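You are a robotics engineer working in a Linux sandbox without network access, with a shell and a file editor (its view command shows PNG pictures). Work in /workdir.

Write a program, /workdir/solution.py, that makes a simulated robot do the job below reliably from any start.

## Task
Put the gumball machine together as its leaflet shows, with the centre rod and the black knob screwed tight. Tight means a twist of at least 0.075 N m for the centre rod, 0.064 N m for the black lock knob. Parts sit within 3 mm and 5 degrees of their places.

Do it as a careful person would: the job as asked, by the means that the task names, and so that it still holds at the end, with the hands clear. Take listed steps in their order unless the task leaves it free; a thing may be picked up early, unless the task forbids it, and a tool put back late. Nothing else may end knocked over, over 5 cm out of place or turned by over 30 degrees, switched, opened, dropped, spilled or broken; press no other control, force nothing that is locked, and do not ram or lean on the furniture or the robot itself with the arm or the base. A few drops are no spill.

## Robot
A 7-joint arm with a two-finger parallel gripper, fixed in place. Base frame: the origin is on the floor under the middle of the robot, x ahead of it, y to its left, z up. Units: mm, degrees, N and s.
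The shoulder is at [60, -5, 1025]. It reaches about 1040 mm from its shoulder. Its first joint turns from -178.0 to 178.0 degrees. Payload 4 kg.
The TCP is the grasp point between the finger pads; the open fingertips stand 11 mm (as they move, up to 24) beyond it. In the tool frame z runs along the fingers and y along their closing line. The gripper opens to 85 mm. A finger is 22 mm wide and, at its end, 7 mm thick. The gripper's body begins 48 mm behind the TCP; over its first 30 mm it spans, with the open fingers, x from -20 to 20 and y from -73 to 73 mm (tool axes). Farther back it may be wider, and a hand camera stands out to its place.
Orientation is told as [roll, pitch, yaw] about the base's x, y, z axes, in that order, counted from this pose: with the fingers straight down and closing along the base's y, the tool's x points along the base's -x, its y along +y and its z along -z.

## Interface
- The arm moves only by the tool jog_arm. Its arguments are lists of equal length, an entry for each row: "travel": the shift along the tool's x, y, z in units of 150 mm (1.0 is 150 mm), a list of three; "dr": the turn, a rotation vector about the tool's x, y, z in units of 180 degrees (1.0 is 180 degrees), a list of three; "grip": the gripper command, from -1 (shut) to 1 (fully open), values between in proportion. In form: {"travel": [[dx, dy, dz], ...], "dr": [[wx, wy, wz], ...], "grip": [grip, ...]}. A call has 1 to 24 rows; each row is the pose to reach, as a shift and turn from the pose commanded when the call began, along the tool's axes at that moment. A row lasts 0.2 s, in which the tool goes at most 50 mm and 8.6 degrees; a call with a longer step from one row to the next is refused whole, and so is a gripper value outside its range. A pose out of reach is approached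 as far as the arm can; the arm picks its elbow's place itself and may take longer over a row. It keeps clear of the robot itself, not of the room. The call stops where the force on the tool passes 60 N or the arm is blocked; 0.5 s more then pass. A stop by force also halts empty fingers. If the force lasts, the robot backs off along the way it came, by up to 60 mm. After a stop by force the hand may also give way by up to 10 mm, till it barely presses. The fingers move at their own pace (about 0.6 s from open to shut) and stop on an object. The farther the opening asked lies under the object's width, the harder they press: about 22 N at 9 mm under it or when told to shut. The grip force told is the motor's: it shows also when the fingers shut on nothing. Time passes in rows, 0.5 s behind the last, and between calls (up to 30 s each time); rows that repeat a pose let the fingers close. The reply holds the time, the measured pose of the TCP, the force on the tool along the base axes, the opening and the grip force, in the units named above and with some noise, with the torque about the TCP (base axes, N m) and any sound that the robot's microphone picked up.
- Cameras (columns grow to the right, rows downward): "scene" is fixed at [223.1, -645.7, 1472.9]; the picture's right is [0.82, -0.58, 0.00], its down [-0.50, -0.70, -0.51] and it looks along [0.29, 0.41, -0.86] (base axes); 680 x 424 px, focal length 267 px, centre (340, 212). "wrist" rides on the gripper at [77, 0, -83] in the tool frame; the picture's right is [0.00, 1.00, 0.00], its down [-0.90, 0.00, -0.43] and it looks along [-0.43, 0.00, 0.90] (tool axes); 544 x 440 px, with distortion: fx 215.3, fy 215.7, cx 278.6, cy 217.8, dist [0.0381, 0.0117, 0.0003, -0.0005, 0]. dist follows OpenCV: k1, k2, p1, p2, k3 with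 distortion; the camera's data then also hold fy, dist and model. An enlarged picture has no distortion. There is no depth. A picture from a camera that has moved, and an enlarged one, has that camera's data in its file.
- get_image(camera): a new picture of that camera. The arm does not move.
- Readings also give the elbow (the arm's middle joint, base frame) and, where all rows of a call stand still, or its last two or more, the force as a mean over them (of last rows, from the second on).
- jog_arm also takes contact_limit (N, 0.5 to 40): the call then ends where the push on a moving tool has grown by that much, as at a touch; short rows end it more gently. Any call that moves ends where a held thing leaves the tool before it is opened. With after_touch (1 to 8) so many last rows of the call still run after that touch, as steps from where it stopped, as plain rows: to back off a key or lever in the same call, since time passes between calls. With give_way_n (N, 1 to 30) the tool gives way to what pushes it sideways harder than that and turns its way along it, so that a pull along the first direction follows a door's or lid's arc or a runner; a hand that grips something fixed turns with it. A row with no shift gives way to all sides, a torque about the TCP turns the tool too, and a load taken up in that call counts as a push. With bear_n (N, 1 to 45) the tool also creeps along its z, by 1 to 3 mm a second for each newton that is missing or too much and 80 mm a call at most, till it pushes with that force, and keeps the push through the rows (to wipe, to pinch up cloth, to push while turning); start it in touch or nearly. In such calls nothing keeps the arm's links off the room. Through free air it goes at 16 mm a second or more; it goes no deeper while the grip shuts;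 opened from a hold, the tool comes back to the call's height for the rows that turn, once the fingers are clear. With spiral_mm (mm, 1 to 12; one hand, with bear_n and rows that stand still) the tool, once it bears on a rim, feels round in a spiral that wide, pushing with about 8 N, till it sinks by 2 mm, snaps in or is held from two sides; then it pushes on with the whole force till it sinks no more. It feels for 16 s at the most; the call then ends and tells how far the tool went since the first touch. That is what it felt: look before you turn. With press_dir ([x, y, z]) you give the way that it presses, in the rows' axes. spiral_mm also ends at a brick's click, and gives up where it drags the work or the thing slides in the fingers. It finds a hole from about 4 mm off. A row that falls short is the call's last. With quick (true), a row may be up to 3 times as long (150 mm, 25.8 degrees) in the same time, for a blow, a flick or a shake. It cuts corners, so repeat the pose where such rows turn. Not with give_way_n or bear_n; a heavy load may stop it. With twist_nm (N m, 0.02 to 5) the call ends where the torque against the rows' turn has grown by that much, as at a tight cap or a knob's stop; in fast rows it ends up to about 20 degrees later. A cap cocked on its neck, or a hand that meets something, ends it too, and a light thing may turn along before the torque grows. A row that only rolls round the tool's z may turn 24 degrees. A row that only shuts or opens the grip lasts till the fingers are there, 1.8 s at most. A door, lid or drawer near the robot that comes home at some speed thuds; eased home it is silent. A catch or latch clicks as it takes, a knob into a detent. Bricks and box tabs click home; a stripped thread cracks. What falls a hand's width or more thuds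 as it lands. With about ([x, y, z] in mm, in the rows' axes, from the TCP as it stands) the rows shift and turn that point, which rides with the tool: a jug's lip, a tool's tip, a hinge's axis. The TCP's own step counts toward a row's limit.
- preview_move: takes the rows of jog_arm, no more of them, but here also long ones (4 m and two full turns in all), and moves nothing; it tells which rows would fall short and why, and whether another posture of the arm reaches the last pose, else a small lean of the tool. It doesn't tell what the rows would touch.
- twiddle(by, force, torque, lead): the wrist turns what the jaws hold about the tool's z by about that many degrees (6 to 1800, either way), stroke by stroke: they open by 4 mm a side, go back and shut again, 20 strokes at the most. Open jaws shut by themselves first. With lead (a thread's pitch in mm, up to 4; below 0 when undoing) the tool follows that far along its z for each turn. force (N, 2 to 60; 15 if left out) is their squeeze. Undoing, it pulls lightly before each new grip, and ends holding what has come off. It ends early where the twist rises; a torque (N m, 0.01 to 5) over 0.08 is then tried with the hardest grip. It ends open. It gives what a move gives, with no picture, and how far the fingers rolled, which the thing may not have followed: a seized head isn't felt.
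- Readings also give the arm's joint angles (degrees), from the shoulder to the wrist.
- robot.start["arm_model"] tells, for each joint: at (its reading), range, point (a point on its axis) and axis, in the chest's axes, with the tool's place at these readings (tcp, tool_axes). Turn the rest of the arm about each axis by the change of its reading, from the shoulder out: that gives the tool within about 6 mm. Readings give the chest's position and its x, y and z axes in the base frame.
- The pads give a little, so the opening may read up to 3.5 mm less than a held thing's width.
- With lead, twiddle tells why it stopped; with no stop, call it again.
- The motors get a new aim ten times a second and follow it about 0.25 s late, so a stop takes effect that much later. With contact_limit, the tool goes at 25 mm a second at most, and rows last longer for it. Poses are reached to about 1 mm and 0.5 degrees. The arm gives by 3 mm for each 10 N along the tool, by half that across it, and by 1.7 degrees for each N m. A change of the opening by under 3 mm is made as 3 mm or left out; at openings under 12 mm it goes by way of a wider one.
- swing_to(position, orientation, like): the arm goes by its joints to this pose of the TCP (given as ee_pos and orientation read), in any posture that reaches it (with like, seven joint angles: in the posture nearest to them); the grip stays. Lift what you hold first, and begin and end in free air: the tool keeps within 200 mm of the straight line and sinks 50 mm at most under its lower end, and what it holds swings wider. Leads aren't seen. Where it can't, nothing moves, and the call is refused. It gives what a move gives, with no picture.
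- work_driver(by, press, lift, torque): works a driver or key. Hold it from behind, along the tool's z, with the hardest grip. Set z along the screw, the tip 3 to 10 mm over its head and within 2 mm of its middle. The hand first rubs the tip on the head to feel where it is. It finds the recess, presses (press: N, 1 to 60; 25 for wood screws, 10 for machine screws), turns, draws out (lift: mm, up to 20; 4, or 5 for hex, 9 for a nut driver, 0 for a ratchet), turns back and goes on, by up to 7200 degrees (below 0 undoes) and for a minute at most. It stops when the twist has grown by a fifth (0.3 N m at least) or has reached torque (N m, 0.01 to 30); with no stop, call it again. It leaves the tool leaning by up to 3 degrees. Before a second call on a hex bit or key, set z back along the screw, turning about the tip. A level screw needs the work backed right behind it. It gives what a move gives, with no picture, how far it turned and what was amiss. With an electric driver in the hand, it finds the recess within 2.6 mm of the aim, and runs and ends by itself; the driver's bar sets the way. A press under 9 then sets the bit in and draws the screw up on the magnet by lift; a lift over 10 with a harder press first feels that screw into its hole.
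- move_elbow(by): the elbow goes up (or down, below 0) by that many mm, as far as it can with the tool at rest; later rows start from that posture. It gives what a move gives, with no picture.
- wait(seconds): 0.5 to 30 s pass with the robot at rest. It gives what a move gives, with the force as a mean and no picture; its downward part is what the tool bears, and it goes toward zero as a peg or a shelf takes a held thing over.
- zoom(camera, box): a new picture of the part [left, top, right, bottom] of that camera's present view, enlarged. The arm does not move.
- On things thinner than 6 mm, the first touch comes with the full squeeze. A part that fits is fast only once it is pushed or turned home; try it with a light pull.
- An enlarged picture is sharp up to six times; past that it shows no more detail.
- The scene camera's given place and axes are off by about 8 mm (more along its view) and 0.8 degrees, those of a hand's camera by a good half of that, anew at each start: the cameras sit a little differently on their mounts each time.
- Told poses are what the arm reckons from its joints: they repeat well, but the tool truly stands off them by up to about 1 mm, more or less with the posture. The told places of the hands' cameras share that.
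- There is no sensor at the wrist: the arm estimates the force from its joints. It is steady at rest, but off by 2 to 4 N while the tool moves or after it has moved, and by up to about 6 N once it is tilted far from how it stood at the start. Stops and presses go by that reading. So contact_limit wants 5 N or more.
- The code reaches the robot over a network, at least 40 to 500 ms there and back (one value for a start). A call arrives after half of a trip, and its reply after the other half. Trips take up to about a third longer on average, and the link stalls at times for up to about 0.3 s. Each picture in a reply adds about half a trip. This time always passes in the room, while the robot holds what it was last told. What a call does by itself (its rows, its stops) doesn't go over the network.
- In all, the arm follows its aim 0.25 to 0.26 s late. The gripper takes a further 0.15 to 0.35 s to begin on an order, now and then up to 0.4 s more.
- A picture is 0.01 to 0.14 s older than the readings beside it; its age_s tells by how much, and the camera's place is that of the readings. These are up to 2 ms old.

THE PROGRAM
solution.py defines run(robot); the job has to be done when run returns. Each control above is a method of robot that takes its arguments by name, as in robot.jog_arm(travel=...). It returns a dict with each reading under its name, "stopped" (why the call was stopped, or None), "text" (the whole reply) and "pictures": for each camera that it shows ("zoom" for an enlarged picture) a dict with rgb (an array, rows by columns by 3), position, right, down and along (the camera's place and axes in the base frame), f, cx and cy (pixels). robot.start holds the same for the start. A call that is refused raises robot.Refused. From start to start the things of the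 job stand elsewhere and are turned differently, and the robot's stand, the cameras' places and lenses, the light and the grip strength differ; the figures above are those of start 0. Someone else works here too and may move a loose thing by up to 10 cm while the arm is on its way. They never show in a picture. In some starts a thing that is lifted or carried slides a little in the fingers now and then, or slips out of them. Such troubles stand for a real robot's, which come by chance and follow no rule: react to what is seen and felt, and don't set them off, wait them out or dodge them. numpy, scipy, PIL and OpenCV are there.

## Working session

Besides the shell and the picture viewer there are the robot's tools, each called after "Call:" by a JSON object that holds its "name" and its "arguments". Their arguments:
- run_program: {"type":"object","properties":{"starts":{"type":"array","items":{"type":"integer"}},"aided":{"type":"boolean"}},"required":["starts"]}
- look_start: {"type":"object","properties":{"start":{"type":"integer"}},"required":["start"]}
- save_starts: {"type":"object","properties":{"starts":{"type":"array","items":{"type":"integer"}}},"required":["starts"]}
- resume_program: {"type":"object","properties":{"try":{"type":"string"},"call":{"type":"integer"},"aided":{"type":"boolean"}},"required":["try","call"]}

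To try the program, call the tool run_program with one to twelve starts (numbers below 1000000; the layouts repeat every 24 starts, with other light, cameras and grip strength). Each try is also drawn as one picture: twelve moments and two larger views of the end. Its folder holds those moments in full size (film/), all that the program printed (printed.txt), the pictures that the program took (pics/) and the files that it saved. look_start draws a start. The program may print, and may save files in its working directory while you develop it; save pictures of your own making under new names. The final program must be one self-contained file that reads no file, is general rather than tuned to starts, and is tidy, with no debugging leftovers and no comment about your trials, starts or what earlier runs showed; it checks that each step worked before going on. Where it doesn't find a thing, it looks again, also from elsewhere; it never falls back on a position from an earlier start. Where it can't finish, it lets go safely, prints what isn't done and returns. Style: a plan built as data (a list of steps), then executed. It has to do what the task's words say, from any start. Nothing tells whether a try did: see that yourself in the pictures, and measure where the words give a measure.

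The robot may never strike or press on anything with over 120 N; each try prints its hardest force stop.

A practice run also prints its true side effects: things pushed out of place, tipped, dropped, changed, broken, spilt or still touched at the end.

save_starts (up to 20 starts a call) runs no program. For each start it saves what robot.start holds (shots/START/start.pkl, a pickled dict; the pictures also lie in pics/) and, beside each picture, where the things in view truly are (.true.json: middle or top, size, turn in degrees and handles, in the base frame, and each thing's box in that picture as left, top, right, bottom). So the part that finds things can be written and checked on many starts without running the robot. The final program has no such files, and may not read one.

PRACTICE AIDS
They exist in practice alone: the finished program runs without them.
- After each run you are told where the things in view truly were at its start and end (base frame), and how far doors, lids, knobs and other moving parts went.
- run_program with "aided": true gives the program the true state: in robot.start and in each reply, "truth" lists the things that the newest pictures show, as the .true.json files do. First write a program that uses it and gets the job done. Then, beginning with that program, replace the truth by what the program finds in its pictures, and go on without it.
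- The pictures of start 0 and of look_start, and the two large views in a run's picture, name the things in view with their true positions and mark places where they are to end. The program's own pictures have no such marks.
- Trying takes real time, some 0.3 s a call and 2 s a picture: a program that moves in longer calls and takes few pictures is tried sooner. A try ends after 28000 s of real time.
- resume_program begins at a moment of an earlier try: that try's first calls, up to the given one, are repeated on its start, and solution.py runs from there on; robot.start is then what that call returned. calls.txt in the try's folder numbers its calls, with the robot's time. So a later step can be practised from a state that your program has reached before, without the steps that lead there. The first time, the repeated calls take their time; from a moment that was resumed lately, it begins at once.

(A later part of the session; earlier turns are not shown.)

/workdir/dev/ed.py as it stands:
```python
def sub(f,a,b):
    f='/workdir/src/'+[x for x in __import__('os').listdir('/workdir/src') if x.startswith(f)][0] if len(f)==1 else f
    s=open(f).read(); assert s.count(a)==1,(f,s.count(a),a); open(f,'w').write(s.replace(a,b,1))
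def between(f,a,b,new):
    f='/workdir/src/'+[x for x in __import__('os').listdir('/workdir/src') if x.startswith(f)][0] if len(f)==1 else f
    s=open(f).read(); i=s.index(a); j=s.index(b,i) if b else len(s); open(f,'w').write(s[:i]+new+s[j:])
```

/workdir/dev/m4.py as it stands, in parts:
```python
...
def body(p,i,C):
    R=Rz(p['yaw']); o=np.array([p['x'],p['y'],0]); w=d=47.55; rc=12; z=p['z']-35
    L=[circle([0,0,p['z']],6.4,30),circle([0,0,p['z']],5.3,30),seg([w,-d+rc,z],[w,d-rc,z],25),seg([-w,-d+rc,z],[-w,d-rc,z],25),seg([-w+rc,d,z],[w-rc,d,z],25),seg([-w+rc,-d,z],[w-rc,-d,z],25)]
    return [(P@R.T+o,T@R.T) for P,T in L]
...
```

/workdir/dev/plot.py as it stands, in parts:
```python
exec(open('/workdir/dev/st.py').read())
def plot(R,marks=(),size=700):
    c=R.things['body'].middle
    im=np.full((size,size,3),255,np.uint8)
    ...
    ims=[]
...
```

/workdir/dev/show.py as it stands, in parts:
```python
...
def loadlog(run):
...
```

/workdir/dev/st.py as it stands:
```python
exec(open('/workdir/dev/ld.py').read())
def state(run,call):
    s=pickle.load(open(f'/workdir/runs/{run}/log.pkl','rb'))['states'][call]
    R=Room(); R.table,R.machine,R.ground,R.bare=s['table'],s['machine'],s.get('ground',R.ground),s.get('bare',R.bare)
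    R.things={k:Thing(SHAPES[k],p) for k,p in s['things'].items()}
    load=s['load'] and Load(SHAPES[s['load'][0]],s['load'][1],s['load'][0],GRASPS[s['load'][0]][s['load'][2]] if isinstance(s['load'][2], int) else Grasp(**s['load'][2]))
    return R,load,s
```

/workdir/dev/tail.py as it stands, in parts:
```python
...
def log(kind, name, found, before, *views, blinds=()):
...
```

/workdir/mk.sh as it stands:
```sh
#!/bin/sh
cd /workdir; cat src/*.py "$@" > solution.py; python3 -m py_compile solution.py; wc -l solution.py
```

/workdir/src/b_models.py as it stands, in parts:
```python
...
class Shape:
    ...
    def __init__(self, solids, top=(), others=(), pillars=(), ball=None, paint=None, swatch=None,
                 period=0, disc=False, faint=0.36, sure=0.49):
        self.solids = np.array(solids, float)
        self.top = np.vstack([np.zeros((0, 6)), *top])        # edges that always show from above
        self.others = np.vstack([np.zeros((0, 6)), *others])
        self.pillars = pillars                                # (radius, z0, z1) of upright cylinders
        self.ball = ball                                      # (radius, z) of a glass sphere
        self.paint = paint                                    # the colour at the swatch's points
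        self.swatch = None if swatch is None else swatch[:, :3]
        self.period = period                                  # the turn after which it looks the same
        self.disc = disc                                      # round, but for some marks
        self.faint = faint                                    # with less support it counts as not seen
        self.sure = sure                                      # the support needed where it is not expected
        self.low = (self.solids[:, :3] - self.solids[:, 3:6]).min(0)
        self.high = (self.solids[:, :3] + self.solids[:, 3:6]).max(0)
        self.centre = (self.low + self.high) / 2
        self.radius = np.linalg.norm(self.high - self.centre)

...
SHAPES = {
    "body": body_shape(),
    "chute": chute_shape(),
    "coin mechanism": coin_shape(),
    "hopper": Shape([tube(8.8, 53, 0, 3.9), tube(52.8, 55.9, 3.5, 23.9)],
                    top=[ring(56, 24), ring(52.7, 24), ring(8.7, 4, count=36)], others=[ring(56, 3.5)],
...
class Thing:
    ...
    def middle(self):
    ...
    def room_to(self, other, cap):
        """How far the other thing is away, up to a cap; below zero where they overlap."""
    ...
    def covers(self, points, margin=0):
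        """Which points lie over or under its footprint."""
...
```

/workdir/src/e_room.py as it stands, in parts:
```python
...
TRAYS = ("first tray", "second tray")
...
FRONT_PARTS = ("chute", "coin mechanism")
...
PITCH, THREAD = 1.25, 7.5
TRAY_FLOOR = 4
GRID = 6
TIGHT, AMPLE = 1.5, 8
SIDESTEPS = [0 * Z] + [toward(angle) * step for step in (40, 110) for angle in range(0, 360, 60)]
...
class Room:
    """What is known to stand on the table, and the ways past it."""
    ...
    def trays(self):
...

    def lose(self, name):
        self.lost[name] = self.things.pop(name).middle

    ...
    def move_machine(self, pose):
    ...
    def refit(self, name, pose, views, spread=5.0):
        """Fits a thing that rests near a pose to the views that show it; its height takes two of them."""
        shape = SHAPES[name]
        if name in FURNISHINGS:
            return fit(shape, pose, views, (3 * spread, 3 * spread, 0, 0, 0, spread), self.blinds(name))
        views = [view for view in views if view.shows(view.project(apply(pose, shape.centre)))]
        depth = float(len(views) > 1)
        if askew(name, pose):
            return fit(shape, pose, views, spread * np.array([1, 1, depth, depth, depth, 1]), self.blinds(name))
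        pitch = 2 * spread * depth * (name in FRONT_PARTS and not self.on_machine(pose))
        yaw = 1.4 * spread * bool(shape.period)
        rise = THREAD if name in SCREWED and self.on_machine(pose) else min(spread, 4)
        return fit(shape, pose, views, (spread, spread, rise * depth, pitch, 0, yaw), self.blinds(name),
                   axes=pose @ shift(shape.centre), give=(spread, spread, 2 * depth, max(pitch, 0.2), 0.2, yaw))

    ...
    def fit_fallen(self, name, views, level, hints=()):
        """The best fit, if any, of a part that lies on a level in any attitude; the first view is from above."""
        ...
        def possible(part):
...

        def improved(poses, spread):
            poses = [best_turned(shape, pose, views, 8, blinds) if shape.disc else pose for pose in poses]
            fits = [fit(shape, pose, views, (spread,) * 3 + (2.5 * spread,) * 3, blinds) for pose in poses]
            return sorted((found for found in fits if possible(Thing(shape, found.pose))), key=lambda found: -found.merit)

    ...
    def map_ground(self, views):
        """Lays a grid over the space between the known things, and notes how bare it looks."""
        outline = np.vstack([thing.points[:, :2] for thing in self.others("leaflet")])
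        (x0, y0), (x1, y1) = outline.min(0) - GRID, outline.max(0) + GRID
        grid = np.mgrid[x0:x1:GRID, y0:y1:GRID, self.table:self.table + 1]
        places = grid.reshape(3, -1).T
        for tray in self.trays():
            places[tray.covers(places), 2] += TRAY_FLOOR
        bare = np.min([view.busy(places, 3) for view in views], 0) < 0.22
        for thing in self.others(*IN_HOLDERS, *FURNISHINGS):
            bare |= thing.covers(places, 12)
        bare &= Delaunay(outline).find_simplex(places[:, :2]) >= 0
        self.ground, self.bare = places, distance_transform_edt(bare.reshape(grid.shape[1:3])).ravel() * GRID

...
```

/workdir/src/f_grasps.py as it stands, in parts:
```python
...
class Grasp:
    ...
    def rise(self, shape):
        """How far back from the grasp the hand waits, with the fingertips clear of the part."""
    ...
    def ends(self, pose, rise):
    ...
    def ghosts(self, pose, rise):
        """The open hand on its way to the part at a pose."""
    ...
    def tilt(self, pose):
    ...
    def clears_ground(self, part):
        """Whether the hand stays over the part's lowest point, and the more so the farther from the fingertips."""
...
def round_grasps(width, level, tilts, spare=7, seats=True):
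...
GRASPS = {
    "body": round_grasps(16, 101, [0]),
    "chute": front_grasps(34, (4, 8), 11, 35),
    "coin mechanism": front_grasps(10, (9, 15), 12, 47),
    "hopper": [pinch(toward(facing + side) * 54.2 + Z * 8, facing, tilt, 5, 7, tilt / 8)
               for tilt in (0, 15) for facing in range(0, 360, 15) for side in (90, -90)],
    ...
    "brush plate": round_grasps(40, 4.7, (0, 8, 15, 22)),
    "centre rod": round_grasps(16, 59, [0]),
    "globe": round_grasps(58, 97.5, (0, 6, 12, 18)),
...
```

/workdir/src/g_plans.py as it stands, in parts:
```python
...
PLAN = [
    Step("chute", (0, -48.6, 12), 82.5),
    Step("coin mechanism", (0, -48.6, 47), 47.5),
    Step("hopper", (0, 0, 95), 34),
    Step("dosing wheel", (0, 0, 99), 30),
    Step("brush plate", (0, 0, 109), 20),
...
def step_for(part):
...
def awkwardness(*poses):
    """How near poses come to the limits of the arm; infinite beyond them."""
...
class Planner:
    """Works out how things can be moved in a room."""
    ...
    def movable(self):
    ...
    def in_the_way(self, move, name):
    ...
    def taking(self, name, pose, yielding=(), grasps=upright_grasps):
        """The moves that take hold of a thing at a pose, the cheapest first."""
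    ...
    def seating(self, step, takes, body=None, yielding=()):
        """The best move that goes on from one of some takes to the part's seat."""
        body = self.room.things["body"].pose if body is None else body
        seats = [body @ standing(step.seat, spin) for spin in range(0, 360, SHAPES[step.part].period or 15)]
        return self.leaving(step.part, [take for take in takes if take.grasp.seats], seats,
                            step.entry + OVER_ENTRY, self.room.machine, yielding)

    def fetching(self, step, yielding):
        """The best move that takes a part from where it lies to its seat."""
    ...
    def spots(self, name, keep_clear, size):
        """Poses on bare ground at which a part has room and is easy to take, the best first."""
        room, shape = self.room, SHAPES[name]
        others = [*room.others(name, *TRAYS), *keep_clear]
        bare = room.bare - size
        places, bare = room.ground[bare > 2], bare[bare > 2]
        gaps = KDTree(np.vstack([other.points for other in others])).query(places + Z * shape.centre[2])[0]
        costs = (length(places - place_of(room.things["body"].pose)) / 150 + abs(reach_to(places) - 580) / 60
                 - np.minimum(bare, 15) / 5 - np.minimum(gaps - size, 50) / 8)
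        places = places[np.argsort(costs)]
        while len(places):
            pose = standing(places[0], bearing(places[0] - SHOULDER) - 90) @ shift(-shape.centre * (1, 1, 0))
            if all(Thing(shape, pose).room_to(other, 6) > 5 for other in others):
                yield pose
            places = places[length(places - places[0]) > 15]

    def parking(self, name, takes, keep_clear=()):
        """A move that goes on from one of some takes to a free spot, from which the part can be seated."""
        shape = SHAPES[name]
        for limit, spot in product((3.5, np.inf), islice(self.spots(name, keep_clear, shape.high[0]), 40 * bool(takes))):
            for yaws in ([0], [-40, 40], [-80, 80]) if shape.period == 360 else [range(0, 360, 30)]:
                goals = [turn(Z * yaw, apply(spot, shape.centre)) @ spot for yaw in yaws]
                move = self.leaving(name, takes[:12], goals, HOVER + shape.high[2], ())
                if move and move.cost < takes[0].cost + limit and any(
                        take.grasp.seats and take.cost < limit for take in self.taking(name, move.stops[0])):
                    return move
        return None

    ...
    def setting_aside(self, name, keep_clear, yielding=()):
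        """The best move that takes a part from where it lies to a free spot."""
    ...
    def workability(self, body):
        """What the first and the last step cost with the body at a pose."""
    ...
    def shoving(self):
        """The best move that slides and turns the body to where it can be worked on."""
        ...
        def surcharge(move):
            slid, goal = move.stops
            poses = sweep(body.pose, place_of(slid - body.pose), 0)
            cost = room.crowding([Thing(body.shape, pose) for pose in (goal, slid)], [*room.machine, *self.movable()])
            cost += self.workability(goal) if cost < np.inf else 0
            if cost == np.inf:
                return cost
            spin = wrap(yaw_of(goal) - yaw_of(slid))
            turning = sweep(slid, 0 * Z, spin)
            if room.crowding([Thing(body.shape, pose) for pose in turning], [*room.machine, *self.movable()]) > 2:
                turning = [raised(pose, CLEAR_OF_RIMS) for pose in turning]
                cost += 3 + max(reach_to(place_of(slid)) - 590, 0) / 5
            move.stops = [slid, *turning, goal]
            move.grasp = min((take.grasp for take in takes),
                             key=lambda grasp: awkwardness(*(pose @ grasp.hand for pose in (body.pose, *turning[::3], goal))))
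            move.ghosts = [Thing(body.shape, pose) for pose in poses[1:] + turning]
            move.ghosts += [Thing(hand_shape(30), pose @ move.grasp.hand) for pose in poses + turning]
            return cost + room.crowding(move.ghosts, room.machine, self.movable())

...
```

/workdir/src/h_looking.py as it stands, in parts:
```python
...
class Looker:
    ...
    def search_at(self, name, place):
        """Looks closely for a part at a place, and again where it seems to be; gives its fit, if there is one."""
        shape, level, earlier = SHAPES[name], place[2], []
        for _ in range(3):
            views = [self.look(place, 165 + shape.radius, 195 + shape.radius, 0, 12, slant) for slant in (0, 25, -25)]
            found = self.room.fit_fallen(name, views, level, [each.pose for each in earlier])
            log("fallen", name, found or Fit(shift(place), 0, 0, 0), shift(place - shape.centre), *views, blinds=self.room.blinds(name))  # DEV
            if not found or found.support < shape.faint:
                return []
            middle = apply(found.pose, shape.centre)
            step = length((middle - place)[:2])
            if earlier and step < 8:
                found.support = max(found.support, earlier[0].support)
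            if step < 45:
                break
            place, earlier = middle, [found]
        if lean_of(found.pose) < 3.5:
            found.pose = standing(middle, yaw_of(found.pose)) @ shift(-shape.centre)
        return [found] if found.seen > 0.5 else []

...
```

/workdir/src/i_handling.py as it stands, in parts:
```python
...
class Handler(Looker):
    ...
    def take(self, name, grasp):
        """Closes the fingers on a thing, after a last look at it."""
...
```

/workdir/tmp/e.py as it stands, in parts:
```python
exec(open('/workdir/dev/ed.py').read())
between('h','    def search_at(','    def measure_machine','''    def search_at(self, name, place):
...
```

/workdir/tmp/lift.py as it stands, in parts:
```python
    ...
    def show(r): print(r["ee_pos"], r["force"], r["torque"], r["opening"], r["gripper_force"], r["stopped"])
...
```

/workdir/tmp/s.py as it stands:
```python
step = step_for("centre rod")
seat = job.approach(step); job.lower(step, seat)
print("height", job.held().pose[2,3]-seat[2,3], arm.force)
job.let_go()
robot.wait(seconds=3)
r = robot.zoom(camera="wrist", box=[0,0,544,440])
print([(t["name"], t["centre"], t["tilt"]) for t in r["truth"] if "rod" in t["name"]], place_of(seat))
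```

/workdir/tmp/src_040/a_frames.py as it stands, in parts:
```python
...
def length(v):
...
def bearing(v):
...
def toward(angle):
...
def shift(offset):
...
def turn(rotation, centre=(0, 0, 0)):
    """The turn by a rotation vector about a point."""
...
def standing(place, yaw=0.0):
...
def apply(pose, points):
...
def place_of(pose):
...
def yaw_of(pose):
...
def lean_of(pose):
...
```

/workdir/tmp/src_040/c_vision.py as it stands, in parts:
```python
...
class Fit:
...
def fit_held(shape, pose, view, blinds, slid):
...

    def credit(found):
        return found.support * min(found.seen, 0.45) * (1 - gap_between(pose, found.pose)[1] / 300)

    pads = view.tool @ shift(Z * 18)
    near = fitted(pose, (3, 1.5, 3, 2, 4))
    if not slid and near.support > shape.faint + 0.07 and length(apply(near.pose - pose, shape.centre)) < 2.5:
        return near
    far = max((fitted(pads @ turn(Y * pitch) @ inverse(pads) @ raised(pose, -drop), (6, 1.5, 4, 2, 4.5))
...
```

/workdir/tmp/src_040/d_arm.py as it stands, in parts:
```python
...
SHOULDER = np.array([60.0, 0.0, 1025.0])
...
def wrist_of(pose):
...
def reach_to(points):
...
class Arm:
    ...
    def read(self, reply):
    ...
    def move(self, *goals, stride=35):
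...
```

View /workdir/tmp/a.png

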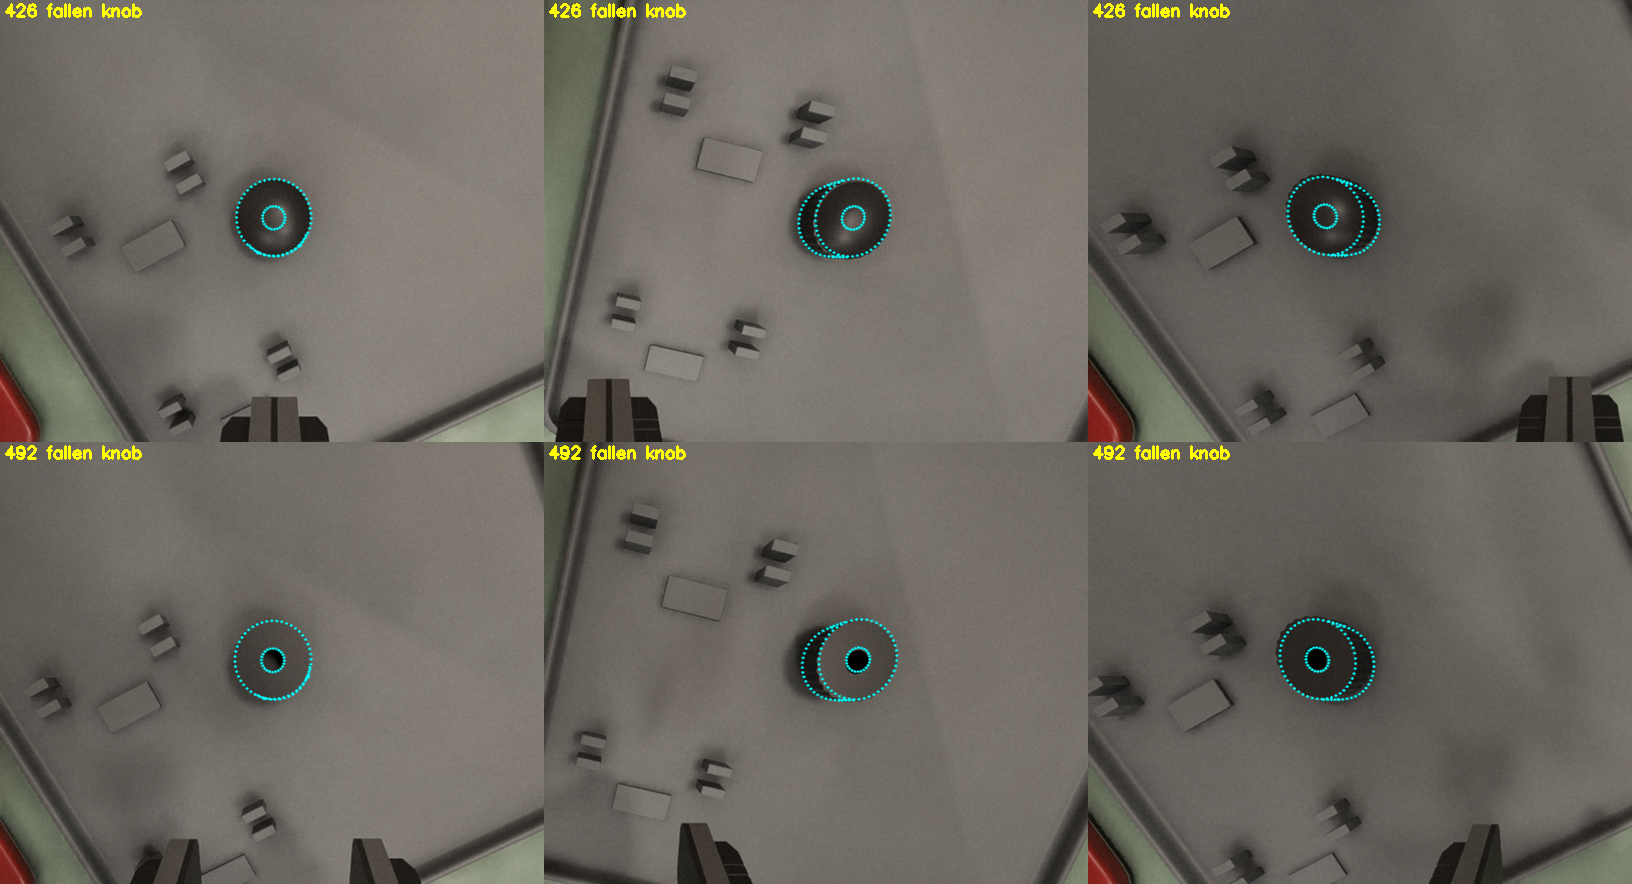

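```bash
cd /workdir && ./mk.sh dev/tail.py && cat > tmp/u.py <<'E'
exec(open('/workdir/dev/vw.py').read())
import re,collections
T=collections.defaultdict(list);F=collections.defaultdict(list)
for f in sorted(glob.glob('runs/03[1-9]*/log.pkl')+glob.glob('runs/04*/log.pkl')):
    txt=open(f[:-3]+'txt').read()
    founds=[(int(m[1]),m[2],np.array(m[3].split(),float)) for m in re.finditer(r'\[(\d+)\] SHOW found (\D+?) \[(.*?)\]',txt)]
    if not founds or '040_start63' in f: continue
    D=pickle.load(open(f,'rb')); seen=set()
    for e in D['log']:
        if e['kind']!='fallen' or e['call'] in seen: continue
        seen.add(e['call'])
        nxt=[x for x in founds if x[0]>=e['call'] and x[1]==e['name']]
        if not nxt: continue
        d=length(apply(e['pose'],SHAPES[e['name']].centre)-nxt[0][2])
        (T if d<15 else F)[e['name']].append((round(e['support']*100),f[5:8]+'/'+f.split('start')[1][:2]+':'+str(e['call'])))
for k in T: print(k,'\n  true',[a for a,_ in sorted(T[k])][:22],len(T[k]),'\n  false',sorted(F[k])[::-1][:7],len(F[k]))
E
python3 tmp/u.py
```

```text
2323 solution.py
globe 
  true [26, 29, 29, 32, 36, 36, 37, 37] 8 
  false [] 0
chute 
  true [29, 48, 48, 50, 52, 52, 52, 53, 53, 54, 54, 54, 54, 55, 55, 55, 56, 56, 56, 56, 56, 56] 58 
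  false [(45, '041/49:199'), (44, '041/63:70'), (44, '041/56:91'), (38, '041/49:205'), (33, '041/52:66'), (33, '041/49:211'), (31, '040/51:99')] 24
coin mechanism 
  true [41, 41, 42, 42, 43, 43, 44, 45, 45, 46, 46, 47, 47, 48, 49, 49, 49, 49, 50, 50, 50, 50] 93 
  false [(45, '041/33:318'), (44, '041/33:353'), (41, '031/19:249'), (40, '041/49:445'), (36, '041/49:469'), (36, '031/16:190'), (34, '041/64:145')] 30
dosing wheel 
  true [65, 72, 72, 72, 73, 73, 76, 78, 78] 9 
  false [(23, '040/61:365'), (16, '040/61:377'), (16, '040/61:359'), (10, '040/61:371'), (7, '040/61:383'), (7, '040/61:347'), (0, '040/61:353')] 7
brush plate 
  true [61, 72, 73, 74, 75, 75, 76, 76, 80, 80] 10 
  false [(18, '040/61:469'), (16, '040/61:463'), (15, '040/61:475'), (14, '040/61:451'), (10, '040/61:457'), (6, '040/61:481'), (0, '040/61:445')] 7
centre rod 
  true [32, 33, 33, 33, 35, 35, 36, 36, 36, 37, 37, 37, 37, 38, 38, 38, 39, 39, 40, 40, 40, 40] 35 
  false [(30, '038/56:307'), (30, '031/2/:519'), (29, '038/48:426'), (27, '038/56:385'), (27, '038/56:373'), (27, '038/52:262'), (27, '038/48:604')] 48
hopper 
  true [60, 62, 64, 68, 70, 70, 73, 76] 8 
  false [] 0
knob 
  true [47, 49, 50, 50, 50, 51, 51, 51, 51, 51, 51, 51, 51, 52, 52, 52, 52, 52, 52, 52, 52, 52] 46 
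  false [(27, '031/2/:749')] 1
lid 
  true [57, 69, 71, 72, 73, 75, 78, 80] 8 
  false [(10, '040/61:636'), (4, '040/61:642'), (0, '040/61:648'), (0, '040/61:630'), (0, '040/61:624'), (0, '040/61:618'), (0, '040/61:612')] 7
```

```bash
cd /workdir && cat > tmp/u.py <<'E'
exec(open('/workdir/dev/vw.py').read())
run='041_start53'; name='coin mechanism'
D=pickle.load(open(f'/workdir/runs/{run}/log.pkl','rb')); calls=sorted(D['states']); print(calls[:12])
R=state(run,max(c for c in calls if c<=160))[0]
pose=[e for e in D['log'] if e['name']==name and e['call']<=195 and e['kind']=='sight'][-1]['pose']; R.things[name]=Thing(SHAPES[name],pose); P=Planner(R)
print(pose.round(2), reach_to(place_of(pose)), yaw_of(pose), bearing(place_of(pose)-SHOULDER))
for y in (P.movable(),()):
    takes=P.taking(name,pose,y); print([(round(t.cost,1),t.grasp.seats) for t in takes])
for g in GRASPS[name][:6]: 
    print(g.clears_ground(R.things[name]), awkwardness(*g.ends(pose,g.rise(SHAPES[name]))), [round(length(wrist_of(p))) for p in g.ends(pose,g.rise(SHAPES[name]))], {k:round(min(gh.room_to(t,8) for gh in g.ghosts(pose,g.rise(SHAPES[name]))),1) for k,t in R.things.items() if k!=name and min(gh.room_to(t,8) for gh in g.ghosts(pose,g.rise(SHAPES[name])))<8})
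print(P.fetching(step_for(name),P.movable()))
E
python3 tmp/u.py;  rm -f tmp/a.png; python3 dev/plot.py 041_start53:457
```

```text
[44, 59, 78, 95, 97, 98, 119, 237, 240, 457, 674, 894]
[[  -0.25    0.96   -0.12  305.92]
 [  -0.97   -0.25    0.01 -316.09]
 [  -0.02    0.12    0.99  744.34]
 [   0.      0.      0.      1.  ]] 400.49194133548855 -104.48465624396076 -52.11661433609724
[(np.float64(1.2), False), (np.float64(2.1), False), (np.float64(2.2), False), (np.float64(2.6), False), (np.float64(3.3), False), (np.float64(3.9), False), (np.float64(4.3), False), (np.float64(5.0), False), (np.float64(5.1), False), (np.float64(6.0), False)]
[(np.float64(1.2), False), (np.float64(2.1), False), (np.float64(2.2), False), (np.float64(2.6), False), (np.float64(3.3), False), (np.float64(3.9), False), (np.float64(4.3), False), (np.float64(5.0), False), (np.float64(5.1), False), (np.float64(6.0), False)]
True inf [292, 301] {}
True inf [308, 318] {}
True inf [275, 280] {}
True inf [293, 301] {}
True inf [309, 318] {}
True inf [275, 280] {}
None
```

View /workdir/tmp/a.png

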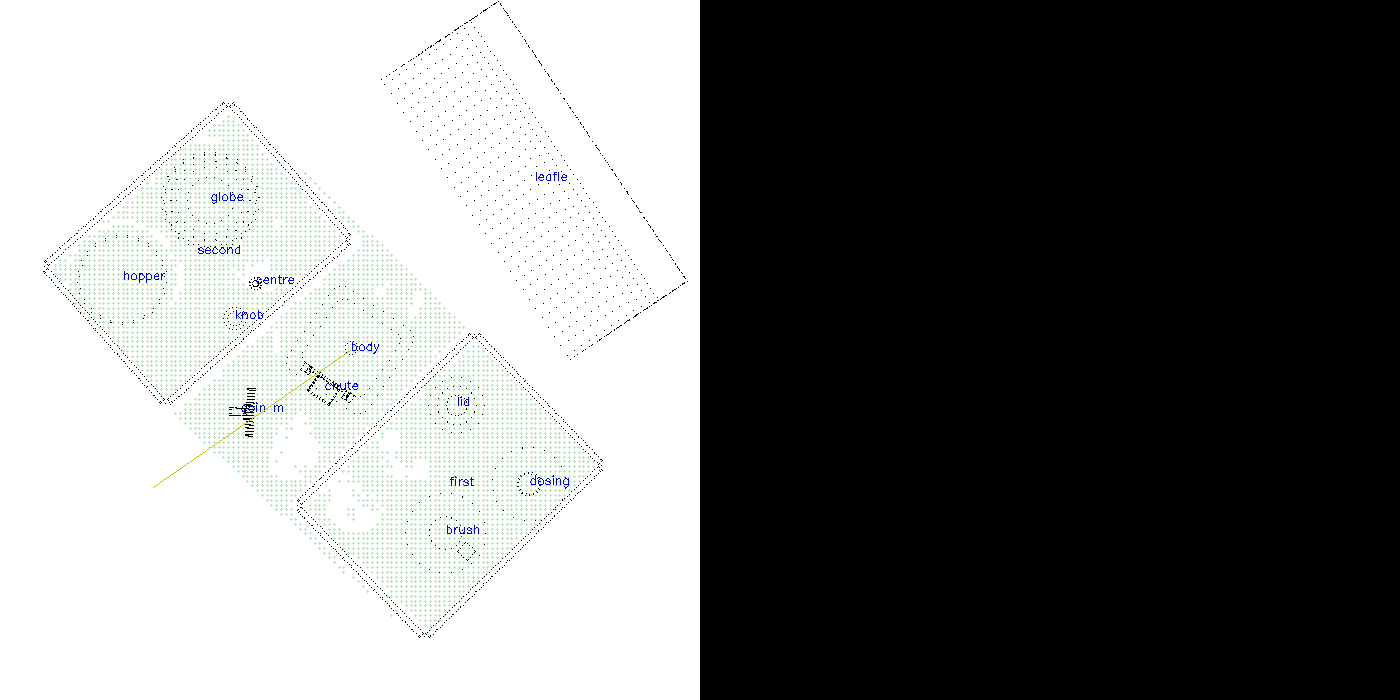

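```bash
cd /workdir && cat dev/show.py dev/ld.py | head -40; cat > tmp/u.py <<'E'
exec(open('/workdir/dev/vw.py').read())
import subprocess
ims=[]
for run,call in (('041_start49',199),('041_start63',70),('041_start56',91),('041_start49',164),('041_start33',174),('041_start33',195),('041_start33',318),('041_start49',481)):
    subprocess.run(['python3','dev/show.py',run,str(call),'3'])
    ims.append(cv2.resize(cv2.imread('tmp/a.png')[:,:1088],None,fx=.8,fy=.8))
cv2.imwrite('tmp/b.png',np.vstack([np.hstack(ims[i:i+2]) for i in range(0,8,2)]))
E
rm -f tmp/b.png; python3 tmp/u.py
```

```text
exec(open('/workdir/dev/ld.py').read())
def loadlog(run):
    L=pickle.load(open(f'/workdir/runs/{run}/log.pkl','rb'))['log']
    for e in L:
        K=e['lens']; e['view']=View(dict(rgb=e['rgb'] if 'rgb' in e else cv2.imdecode(e['png'],1),f=K[0,0],fy=K[1,1],cx=K[0,2]+.5,cy=K[1,2]+.5),e['camera'],e['tool'],e['opening'])
        e['blinds']=[(SHAPES[k],p,m) for k,p,m in e['blinds']]
    return L
if __name__=='__main__' and len(sys.argv)>2:
    L=loadlog(sys.argv[1]); a=[int(x) for x in sys.argv[2].replace('-',',').split(',')]
    sel=[e for e in L if (a[0]<=e['call']<=a[1] if '-' in sys.argv[2] else e['call'] in a)]
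    save([overlay(e['view'],[(SHAPES[e['name']] if e['name'] in SHAPES else machine_shape(e['name']),e['pose'])],text=f"{e['call']} {e['kind']} {e['name']}",blinds=e['blinds']) for e in sel],'tmp/a.png',int(sys.argv[3]) if len(sys.argv)>3 else 3)
import glob,sys,pickle,time
sys.path.insert(0,'/workdir/dev')
exec(''.join(open(f).read() for f in sorted(glob.glob('/workdir/src/*.py'))))
from sheet import save
np.set_printoptions(suppress=True,precision=2,linewidth=170)
MOUNT0=np.eye(4); MOUNT0[:3,3]=[77,0,-83]; MOUNT0[:3,:3]=np.array([[0,1,0],[-0.9026,0,-0.4305],[-0.4305,0,0.9026]]).T
def oldview(s,mount=MOUNT0,told=False):
    T=np.eye(4);T[:3,:3]=s['R'];T[:3,3]=s['p']
    if told:
        C=np.eye(4);C[:3,:3]=np.array([s['right'],s['down'],s['along']]).T;C[:3,3]=s['position'];T=C@inverse(MOUNT0)
    return View(s,T@mount,T,85)
def overlay(view,items,scale=1,text='',gain=1,blinds=()):
    im=cv2.resize(view.rgb,None,fx=scale,fy=scale,interpolation=cv2.INTER_CUBIC)
    if gain!=1: im=np.clip((im-np.median(im))*gain+110,0,255).astype(np.uint8)
    for shape,pose in items:
        for u in view.project(edges_in_view(shape,pose,view,blinds)[0][:,:3]):
            cv2.circle(im,tuple((((u+.5)*scale-.5)*16).astype(int)),12,(0,255,255),-1,cv2.LINE_AA,4)
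    cv2.putText(im,text,(4,16),0,.55,(255,255,0),2); return im
import json
def truth(n):
    T={}
    for f in glob.glob(f'/workdir/shots/{n}/pics/*true.json'):
        for t in json.load(open(f))['things']: T.setdefault(t['name'].split()[-1],t)
    return T
def loadviews(run,final=True):
    D=pickle.load(open(glob.glob(f'/workdir/runs/{run}/views.pkl')[0],'rb')); out=[]
    for d in D['views']:
        v=View(d['picture'],d['tool']@(D['mount'] if final else d['mount']),d['tool'],d['opening']); v.joints=d['joints']; v.note=d.get('note',''); out.append(v)
    return out,D
```

View /workdir/tmp/b.png

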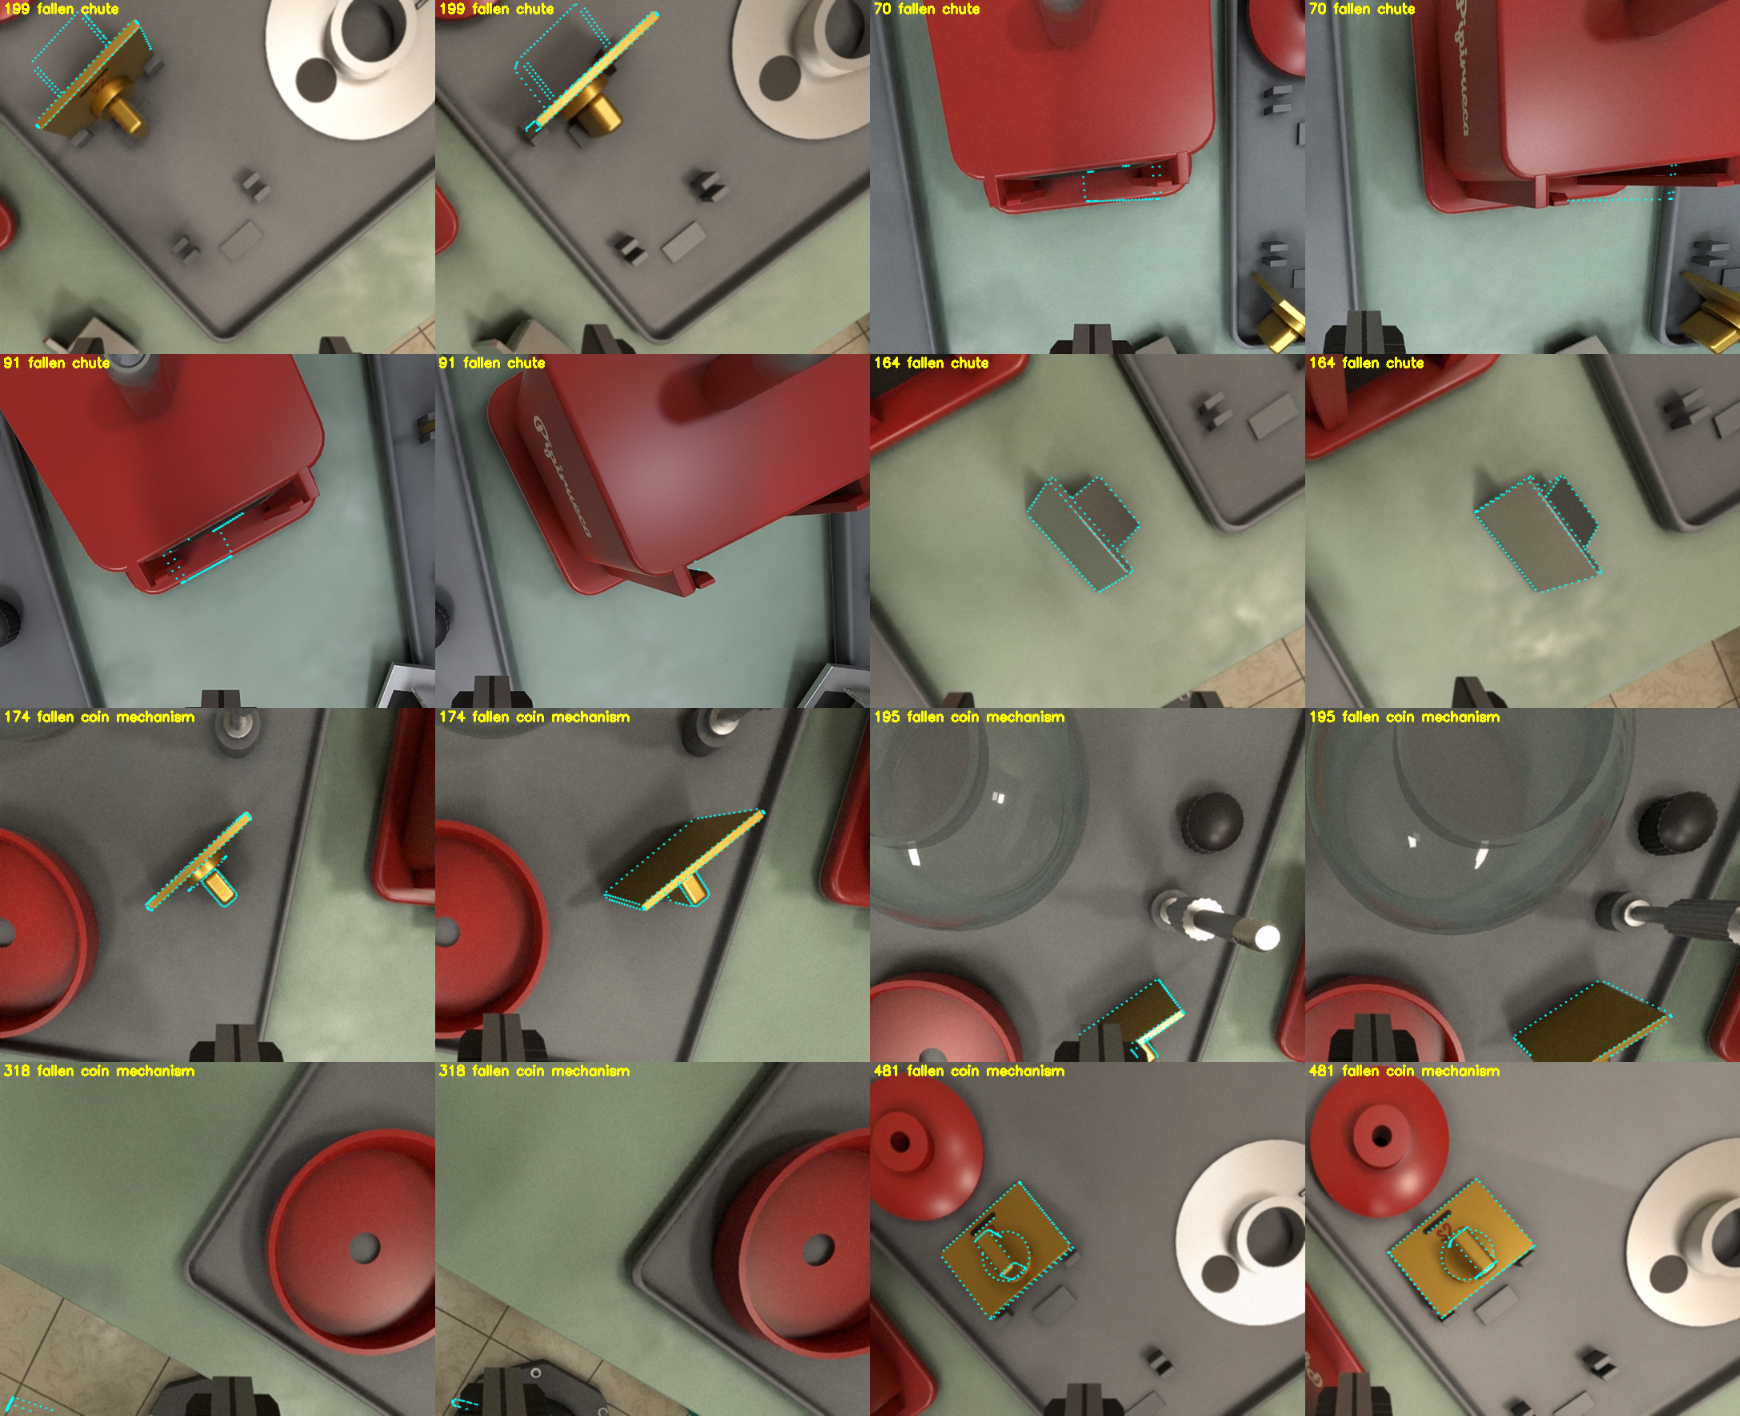

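```bash
cd /workdir && python3 - <<'E'
exec(open('/workdir/dev/ed.py').read())
sub('b','faint=0.36, sure=0.49','faint=0.36, sure=0.44')
sub('h','found.support = max(found.support, earlier[0].support)','found.support = (found.support + earlier[0].support) / 2')
sub('f','"body": round_grasps(16, 101, [0]),','"body": round_grasps(16, 101, (0, 10, 20)),')
sub('g','''            move.grasp = min((take.grasp for take in takes),
                             key=lambda grasp: awkwardness(*(pose @ grasp.hand for pose in (body.pose, *turning[::3], goal))))
''','''            strains = [take.cost + awkwardness(*(pose @ take.grasp.hand for pose in (*turning[::3], goal))) for take in takes]
            if min(strains) == np.inf:
                return np.inf
            move.grasp = takes[np.argmin(strains)].grasp
''')
sub('g','''                if move and move.cost < takes[0].cost + limit and any(
                        take.grasp.seats and take.cost < limit for take in self.taking(name, move.stops[0])):
''','''                if move and move.cost < takes[0].cost + limit and any(
                        take.grasp.seats and take.cost < limit for take in self.taking(name, move.stops[0] @ sag)):
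''')
sub('g','''        shape = SHAPES[name]
        for limit, spot in product((3.5, np.inf)''','''        shape, sag = SHAPES[name], turn(X * FRONT_SAG * (name in FRONT_PARTS), Y * -4)
        for limit, spot in product((3.5, np.inf)''')
sub('e','''TRAY_FLOOR = 4
''','''TRAY_FLOOR = 4
FRONT_SAG = 7           # by which a front part leans forward when it stands free
''')
sub('e','''    def lose(self, name):''','''    def floor_under(self, places):
        return self.table + TRAY_FLOOR * np.any([np.zeros(len(places)), *(tray.covers(places) for tray in self.trays())], 0)

    def lose(self, name):''')
sub('e','''        for tray in self.trays():
            places[tray.covers(places), 2] += TRAY_FLOOR
''','''        places[:, 2] = self.floor_under(places)
''')
sub('e','''        def improved(poses, spread):
''','''        def credit(found):
            part = Thing(shape, found.pose)
            sunk = max(self.floor_under(part.middle[None])[0] - part.bottom - 1, 0)
            return found.merit * np.exp(-(sunk / 3) ** 2)

        def improved(poses, spread):
''')
sub('e','''if possible(Thing(shape, found.pose))), key=lambda found: -found.merit)''','''if possible(Thing(shape, found.pose))), key=credit, reverse=True)''')
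E
./mk.sh dev/tail.py; cat > tmp/u.py <<'E'
exec(open('/workdir/dev/vw.py').read())
R=state('041_start51',63)[0]; P=Planner(R); t0=time.time(); m=P.shoving(); print(m.cost,180-lean_of(m.grasp.hand),place_of(m.stops[-1]),yaw_of(m.stops[-1]),P.in_the_way(m,'body'),time.time()-t0)
for run in ('041_start62','041_start56','041_start61'):
    D=pickle.load(open(f'/workdir/runs/{run}/log.pkl','rb')); c=[k for k in sorted(D['states']) if k>30][0]
    R=state(run,c)[0]; P=Planner(R); t0=time.time(); m=P.shoving(); print(run,m.cost,180-lean_of(m.grasp.hand),place_of(m.stops[-1]),yaw_of(m.stops[-1]),P.in_the_way(m,'body'),time.time()-t0)
for run,calls in (('041_start50',(426,492,552,614)),('041_start56',(462,532))):
    L=loadlog(run); D=pickle.load(open(f'/workdir/runs/{run}/log.pkl','rb'))
    for call in calls:
        R=state(run,max(c for c in D['states'] if c<=call))[0]; R.things.pop('knob',None)
        f=R.fit_fallen('knob',[e['view'] for e in L if e['call']==call and e['kind']=='fallen'],R.table); print(run,call,round(f.support,2),round(lean_of(f.pose)),apply(f.pose,SHAPES['knob'].centre))
E
python3 tmp/u.py; grep -h "shove " runs/041_start{62,56,61}/log.txt; python3 tmp/t.py 041_start53:195:mechanism; cat dev/r.sh
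```

```text
2333 solution.py
2.9039177661035716 10.000000000649862 [ 453.96 -489.77  740.14] -136.45803824575682 [] 9.25529146194458
041_start62 2.3268430061667322 0.00011459347209097359 [ 248.11 -455.82  739.68] 160.66250079260098 [] 13.604321718215942
041_start56 2.238743404964495 0.00011459665253710227 [ 405.07 -527.58  740.19] -118.38228597247797 [] 9.815421342849731
041_start61 1.6800335065174716 0.00011459665253710227 [ 339.11 -561.61  740.15] -153.8822767953926 [] 10.541650772094727
041_start50 426 0.61 4 [ 221.34 -556.67  751.78]
041_start50 492 0.52 175 [ 219.29 -561.97  753.93]
041_start50 552 0.6 3 [ 217.63 -561.08  751.89]
041_start50 614 0.52 174 [ 213.31 -564.29  755.27]
041_start56 462 0.73 2 [ 451.76 -382.06  751.83]
041_start56 532 0.73 180 [ 504.09 -386.39  754.77]
[43] shove 2.3 [10.  0.  0.] 160.7 0.0
[45] shove 2.2 [-30.  50.   0.] -118.4 0.0
[62] shove 1.7 [-20.  30.   0.] -153.9 0.0
041_start53:195:mechanism PARK cost 1.2 w 5 draw 1.0 tilts 7 0 lean 0 nod 25 31 roll -47 -12 at [ 305. -308.  740.] 0s
#!/bin/sh
# r.sh RUN CALL [file with extra code using job]: builds a solution that resumes
cd /workdir
{ echo; echo "def _run(robot):"; echo "    job = restore(robot, '$1', $2); arm, room = job.arm, job.room"; 
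if [ -n "$3" ]; then sed 's/^/    /' "$3"; else echo "    _go(job)"; fi; } > tmp/resume.py
./mk.sh dev/tail.py tmp/resume.py
```

```bash
cd /workdir && python3 - <<'E'
exec(open('/workdir/dev/ed.py').read())
sub('g','abs(reach_to(places) - 580) / 60','((reach_to(places) - 580) / 85) ** 2')
E
python3 tmp/t.py 041_start53:195:mechanism; echo 'job.persist(job.station_body); job.persist(partial(job.assemble, PLAN[0]))' > tmp/s.py; dev/r.sh 041_start51 63 tmp/s.py
```

```text
041_start53:195:mechanism PARK cost 2.7 w 5 draw 1.0 tilts 7 0 lean 0 nod 25 57 roll -47 -11 at [ 519. -383.  744.] 1s
2337 solution.py
```

Call:
{"name": "resume_program", "arguments": {"try": "runs/041_start51", "call": 63}}

```text
start 51: the program ran to its end; ended at 293 s after 99 calls; force stops 0; side effects: none; picture: runs/042_start51/film.png
truly, at the start (base frame, mm): red machine body middle [458.0, -502.0, 804.0], turned -136.0 degrees; gumball chute middle [223.0, -508.0, 761.0], turned 32.0 degrees; coin mechanism middle [337.0, -617.0, 766.0], turned 48.0 degrees; red hopper middle [542.0, -252.0, 756.0], turned -135.0 degrees; white dosing wheel middle [263.0, -719.0, 755.0], turned -137.0 degrees; silver brush plate middle [177.0, -622.0, 751.0], turned -137.0 degrees; clear globe middle [666.0, -349.0, 796.0], turned 94.0 degrees; red globe lid middle [409.0, -680.0, 758.0], turned 84.0 degrees; centre rod middle [548.0, -421.0, 812.0], turned -135.0 degrees; black lock knob middle [523.0, -384.0, 753.0], turned 82.0 degrees; grey parts tray middle [576.0, -343.0, 749.0], turned -135.0 degrees
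truly, at the end (base frame, mm): red machine body middle [464.0, -499.0, 804.0], turned -137.0 degrees; gumball chute middle [424.0, -455.0, 769.0], turned -137.0 degrees; coin mechanism middle [337.0, -617.0, 766.0], turned 48.0 degrees; red hopper middle [542.0, -252.0, 756.0], turned -135.0 degrees; white dosing wheel middle [263.0, -719.0, 755.0], turned -137.0 degrees; silver brush plate middle [177.0, -622.0, 751.0], turned -137.0 degrees; clear globe middle [666.0, -349.0, 796.0], turned 94.0 degrees; red globe lid middle [409.0, -680.0, 758.0], turned 84.0 degrees; centre rod middle [548.0, -421.0, 812.0], turned -135.0 degrees; black lock knob middle [523.0, -384.0, 753.0], turned 82.0 degrees; grey parts tray middle [576.0, -343.0, 749.0], turned -135.0 degrees; grey parts tray middle [266.0, -647.0, 748.0], turned -137.0 degrees; orange t-shirt middle [816.0, -190.0, 766.0], its own corners (two of the hem, then the upper outer ends) [[833.0, -183.0, 741.0], [768.0, -166.0, 741.0], [727.0, -156.0, 745.0], [914.0, -195.0, 741.0]], the middle of its top edge [734.0, -109.0, 741.0], 24% lying open
truly, parts that move: drawer lock key turns from 0 (shut) to 90 (open) degrees: 0 at the start, 0 to 0 on the way, 0 at the end
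FINISHED
real 205 cpu 28 MB 160
```

```bash
cd /workdir && python3 - <<'E'
exec(open('/workdir/dev/ed.py').read())
sub('f','''"centre rod": round_grasps(16, 59, [0]),''','''"centre rod": round_grasps(16, 59, [0]) + [replace(grasp, drawback=8) for grasp in round_grasps(16, 59, [18])],''')
sub('j','''if take.grasp.seats]
        if not takes:''','''if take.grasp.seats and take.grasp.tilt(part.pose) < 1]
        if not takes:''')
E
./mk.sh dev/tail.py; cat > dev/sym.py <<'E'
exec(open('/workdir/dev/vw.py').read())
rng=np.random.default_rng(int(sys.argv[1]))
runs={}
for f in sorted(glob.glob('/workdir/runs/03[2-9]*/log.pkl')+glob.glob('/workdir/runs/04[01]*/log.pkl')):
    run=f.split('/')[-2]; n=int(run.split('start')[1])%24
    S=pickle.load(open(f,'rb')).get('states',{})
    ok=[c for c in sorted(S) if len(S[c]['things'])==13 and len(S[c]['machine'])==1 and len(S[c]['ground'])]
    if ok and n not in runs: runs[n]=(run,S[ok[0]])
def room(s):
    R=Room(); R.table,R.machine,R.ground,R.bare=s['table'],list(s['machine']),s['ground'],s['bare']
    R.things={k:Thing(SHAPES[k],p.copy()) for k,p in s['things'].items()}; return R
class Fail(Exception): pass
def aside(P,name,keep,notes):
    m=P.setting_aside(name,keep)
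    if m is None and not keep:
        m=P.setting_aside(name,(),P.movable())
        if m and way(P,m,name,notes): return
    if m is None: raise Fail(f'{name} cannot be set aside')
    notes.append(f'aside {name[:5]} {m.cost:.0f}'+' SLANT'*m.grasp.slanting); pose=m.stops[0]
    if lean_of(pose)<60: pose=standing([*pose[:2,3],P.room.floor_under(place_of(pose)[None])[0]],yaw_of(pose))@turn(X*7*(name in FRONT_PARTS),Y*-4)
    P.room.things[name].pose=pose
def way(P,m,name,notes):
    b=P.in_the_way(m,name)
    if b: aside(P,b[0],m.ghosts,notes)
    return bool(b)
def station(P,notes):
    body=P.room.things['body']
    for _ in range(10*(P.workability(body.pose)>7)):
        m=P.shoving()
        if m is None or P.workability(body.pose)<P.workability(m.stops[-1])+1: break
        if not way(P,m,'body',notes): notes.append(f'shove {m.cost:.0f}'); P.room.move_machine(m.stops[-1])
    if P.workability(body.pose)==np.inf: raise Fail('no room for body')
def fetch(P,step,notes):
    for _ in range(6):
        m=P.fetching(step,P.movable())
        if m is None: aside(P,step.part,(),notes)
        elif not way(P,m,step.part,notes):
            if m.cost>8: notes.append(f'{step.part[:5]} cost {m.cost:.0f}')
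            P.room.things[step.part].pose=m.stops[0]; P.room.machine.append(step.part); return
    raise Fail('no way to take '+step.part)
print(sorted(runs),flush=True)
for it in range(int(sys.argv[2])):
    n=int(rng.choice(list(runs))); R=room(runs[n][1]); P=Planner(R)
    name=str(rng.choice(['body','body','chute','coin mechanism','hopper','dosing wheel','brush plate','globe','lid','knob']))
    t=R.things[name]
    for _ in range(300):
        pose=shift(toward(rng.uniform(0,360))*rng.uniform(50,100))@t.pose@turn(Z*rng.uniform(-15,15))
        pose[2,3]+=R.floor_under(place_of(pose)[None])[0]-R.floor_under(place_of(t.pose)[None])[0]
        g=Thing(t.shape,pose)
        if all(g.room_to(o,3)>(1.5 if k in TRAYS else 2.9) for k,o in R.things.items() if k!=name) and reach_to(g.middle)>380: break
    else: continue
    t.pose=pose; notes=[]; t0=time.time()
    try:
        station(P,notes)
        for step in PLAN:
            fetch(P,step,notes)
            if step.part==name: break
        res='ok'
    except Fail as e:
        res='FAIL '+str(e); pickle.dump(dict(runs[n][1],things={k:v.pose for k,v in R.things.items()},machine=R.machine),open(f'/workdir/tmp/fail_{sys.argv[1]}_{it}.pkl','wb'))
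    print(it,n,name,f'reach {reach_to(g.middle):.0f}',res,notes,f'{time.time()-t0:.0f}s',flush=True)
E
nohup nice -n 19 python3 dev/sym.py 1 400 > tmp/sym1.txt 2>&1 &
```

```text
2333 solution.py
```

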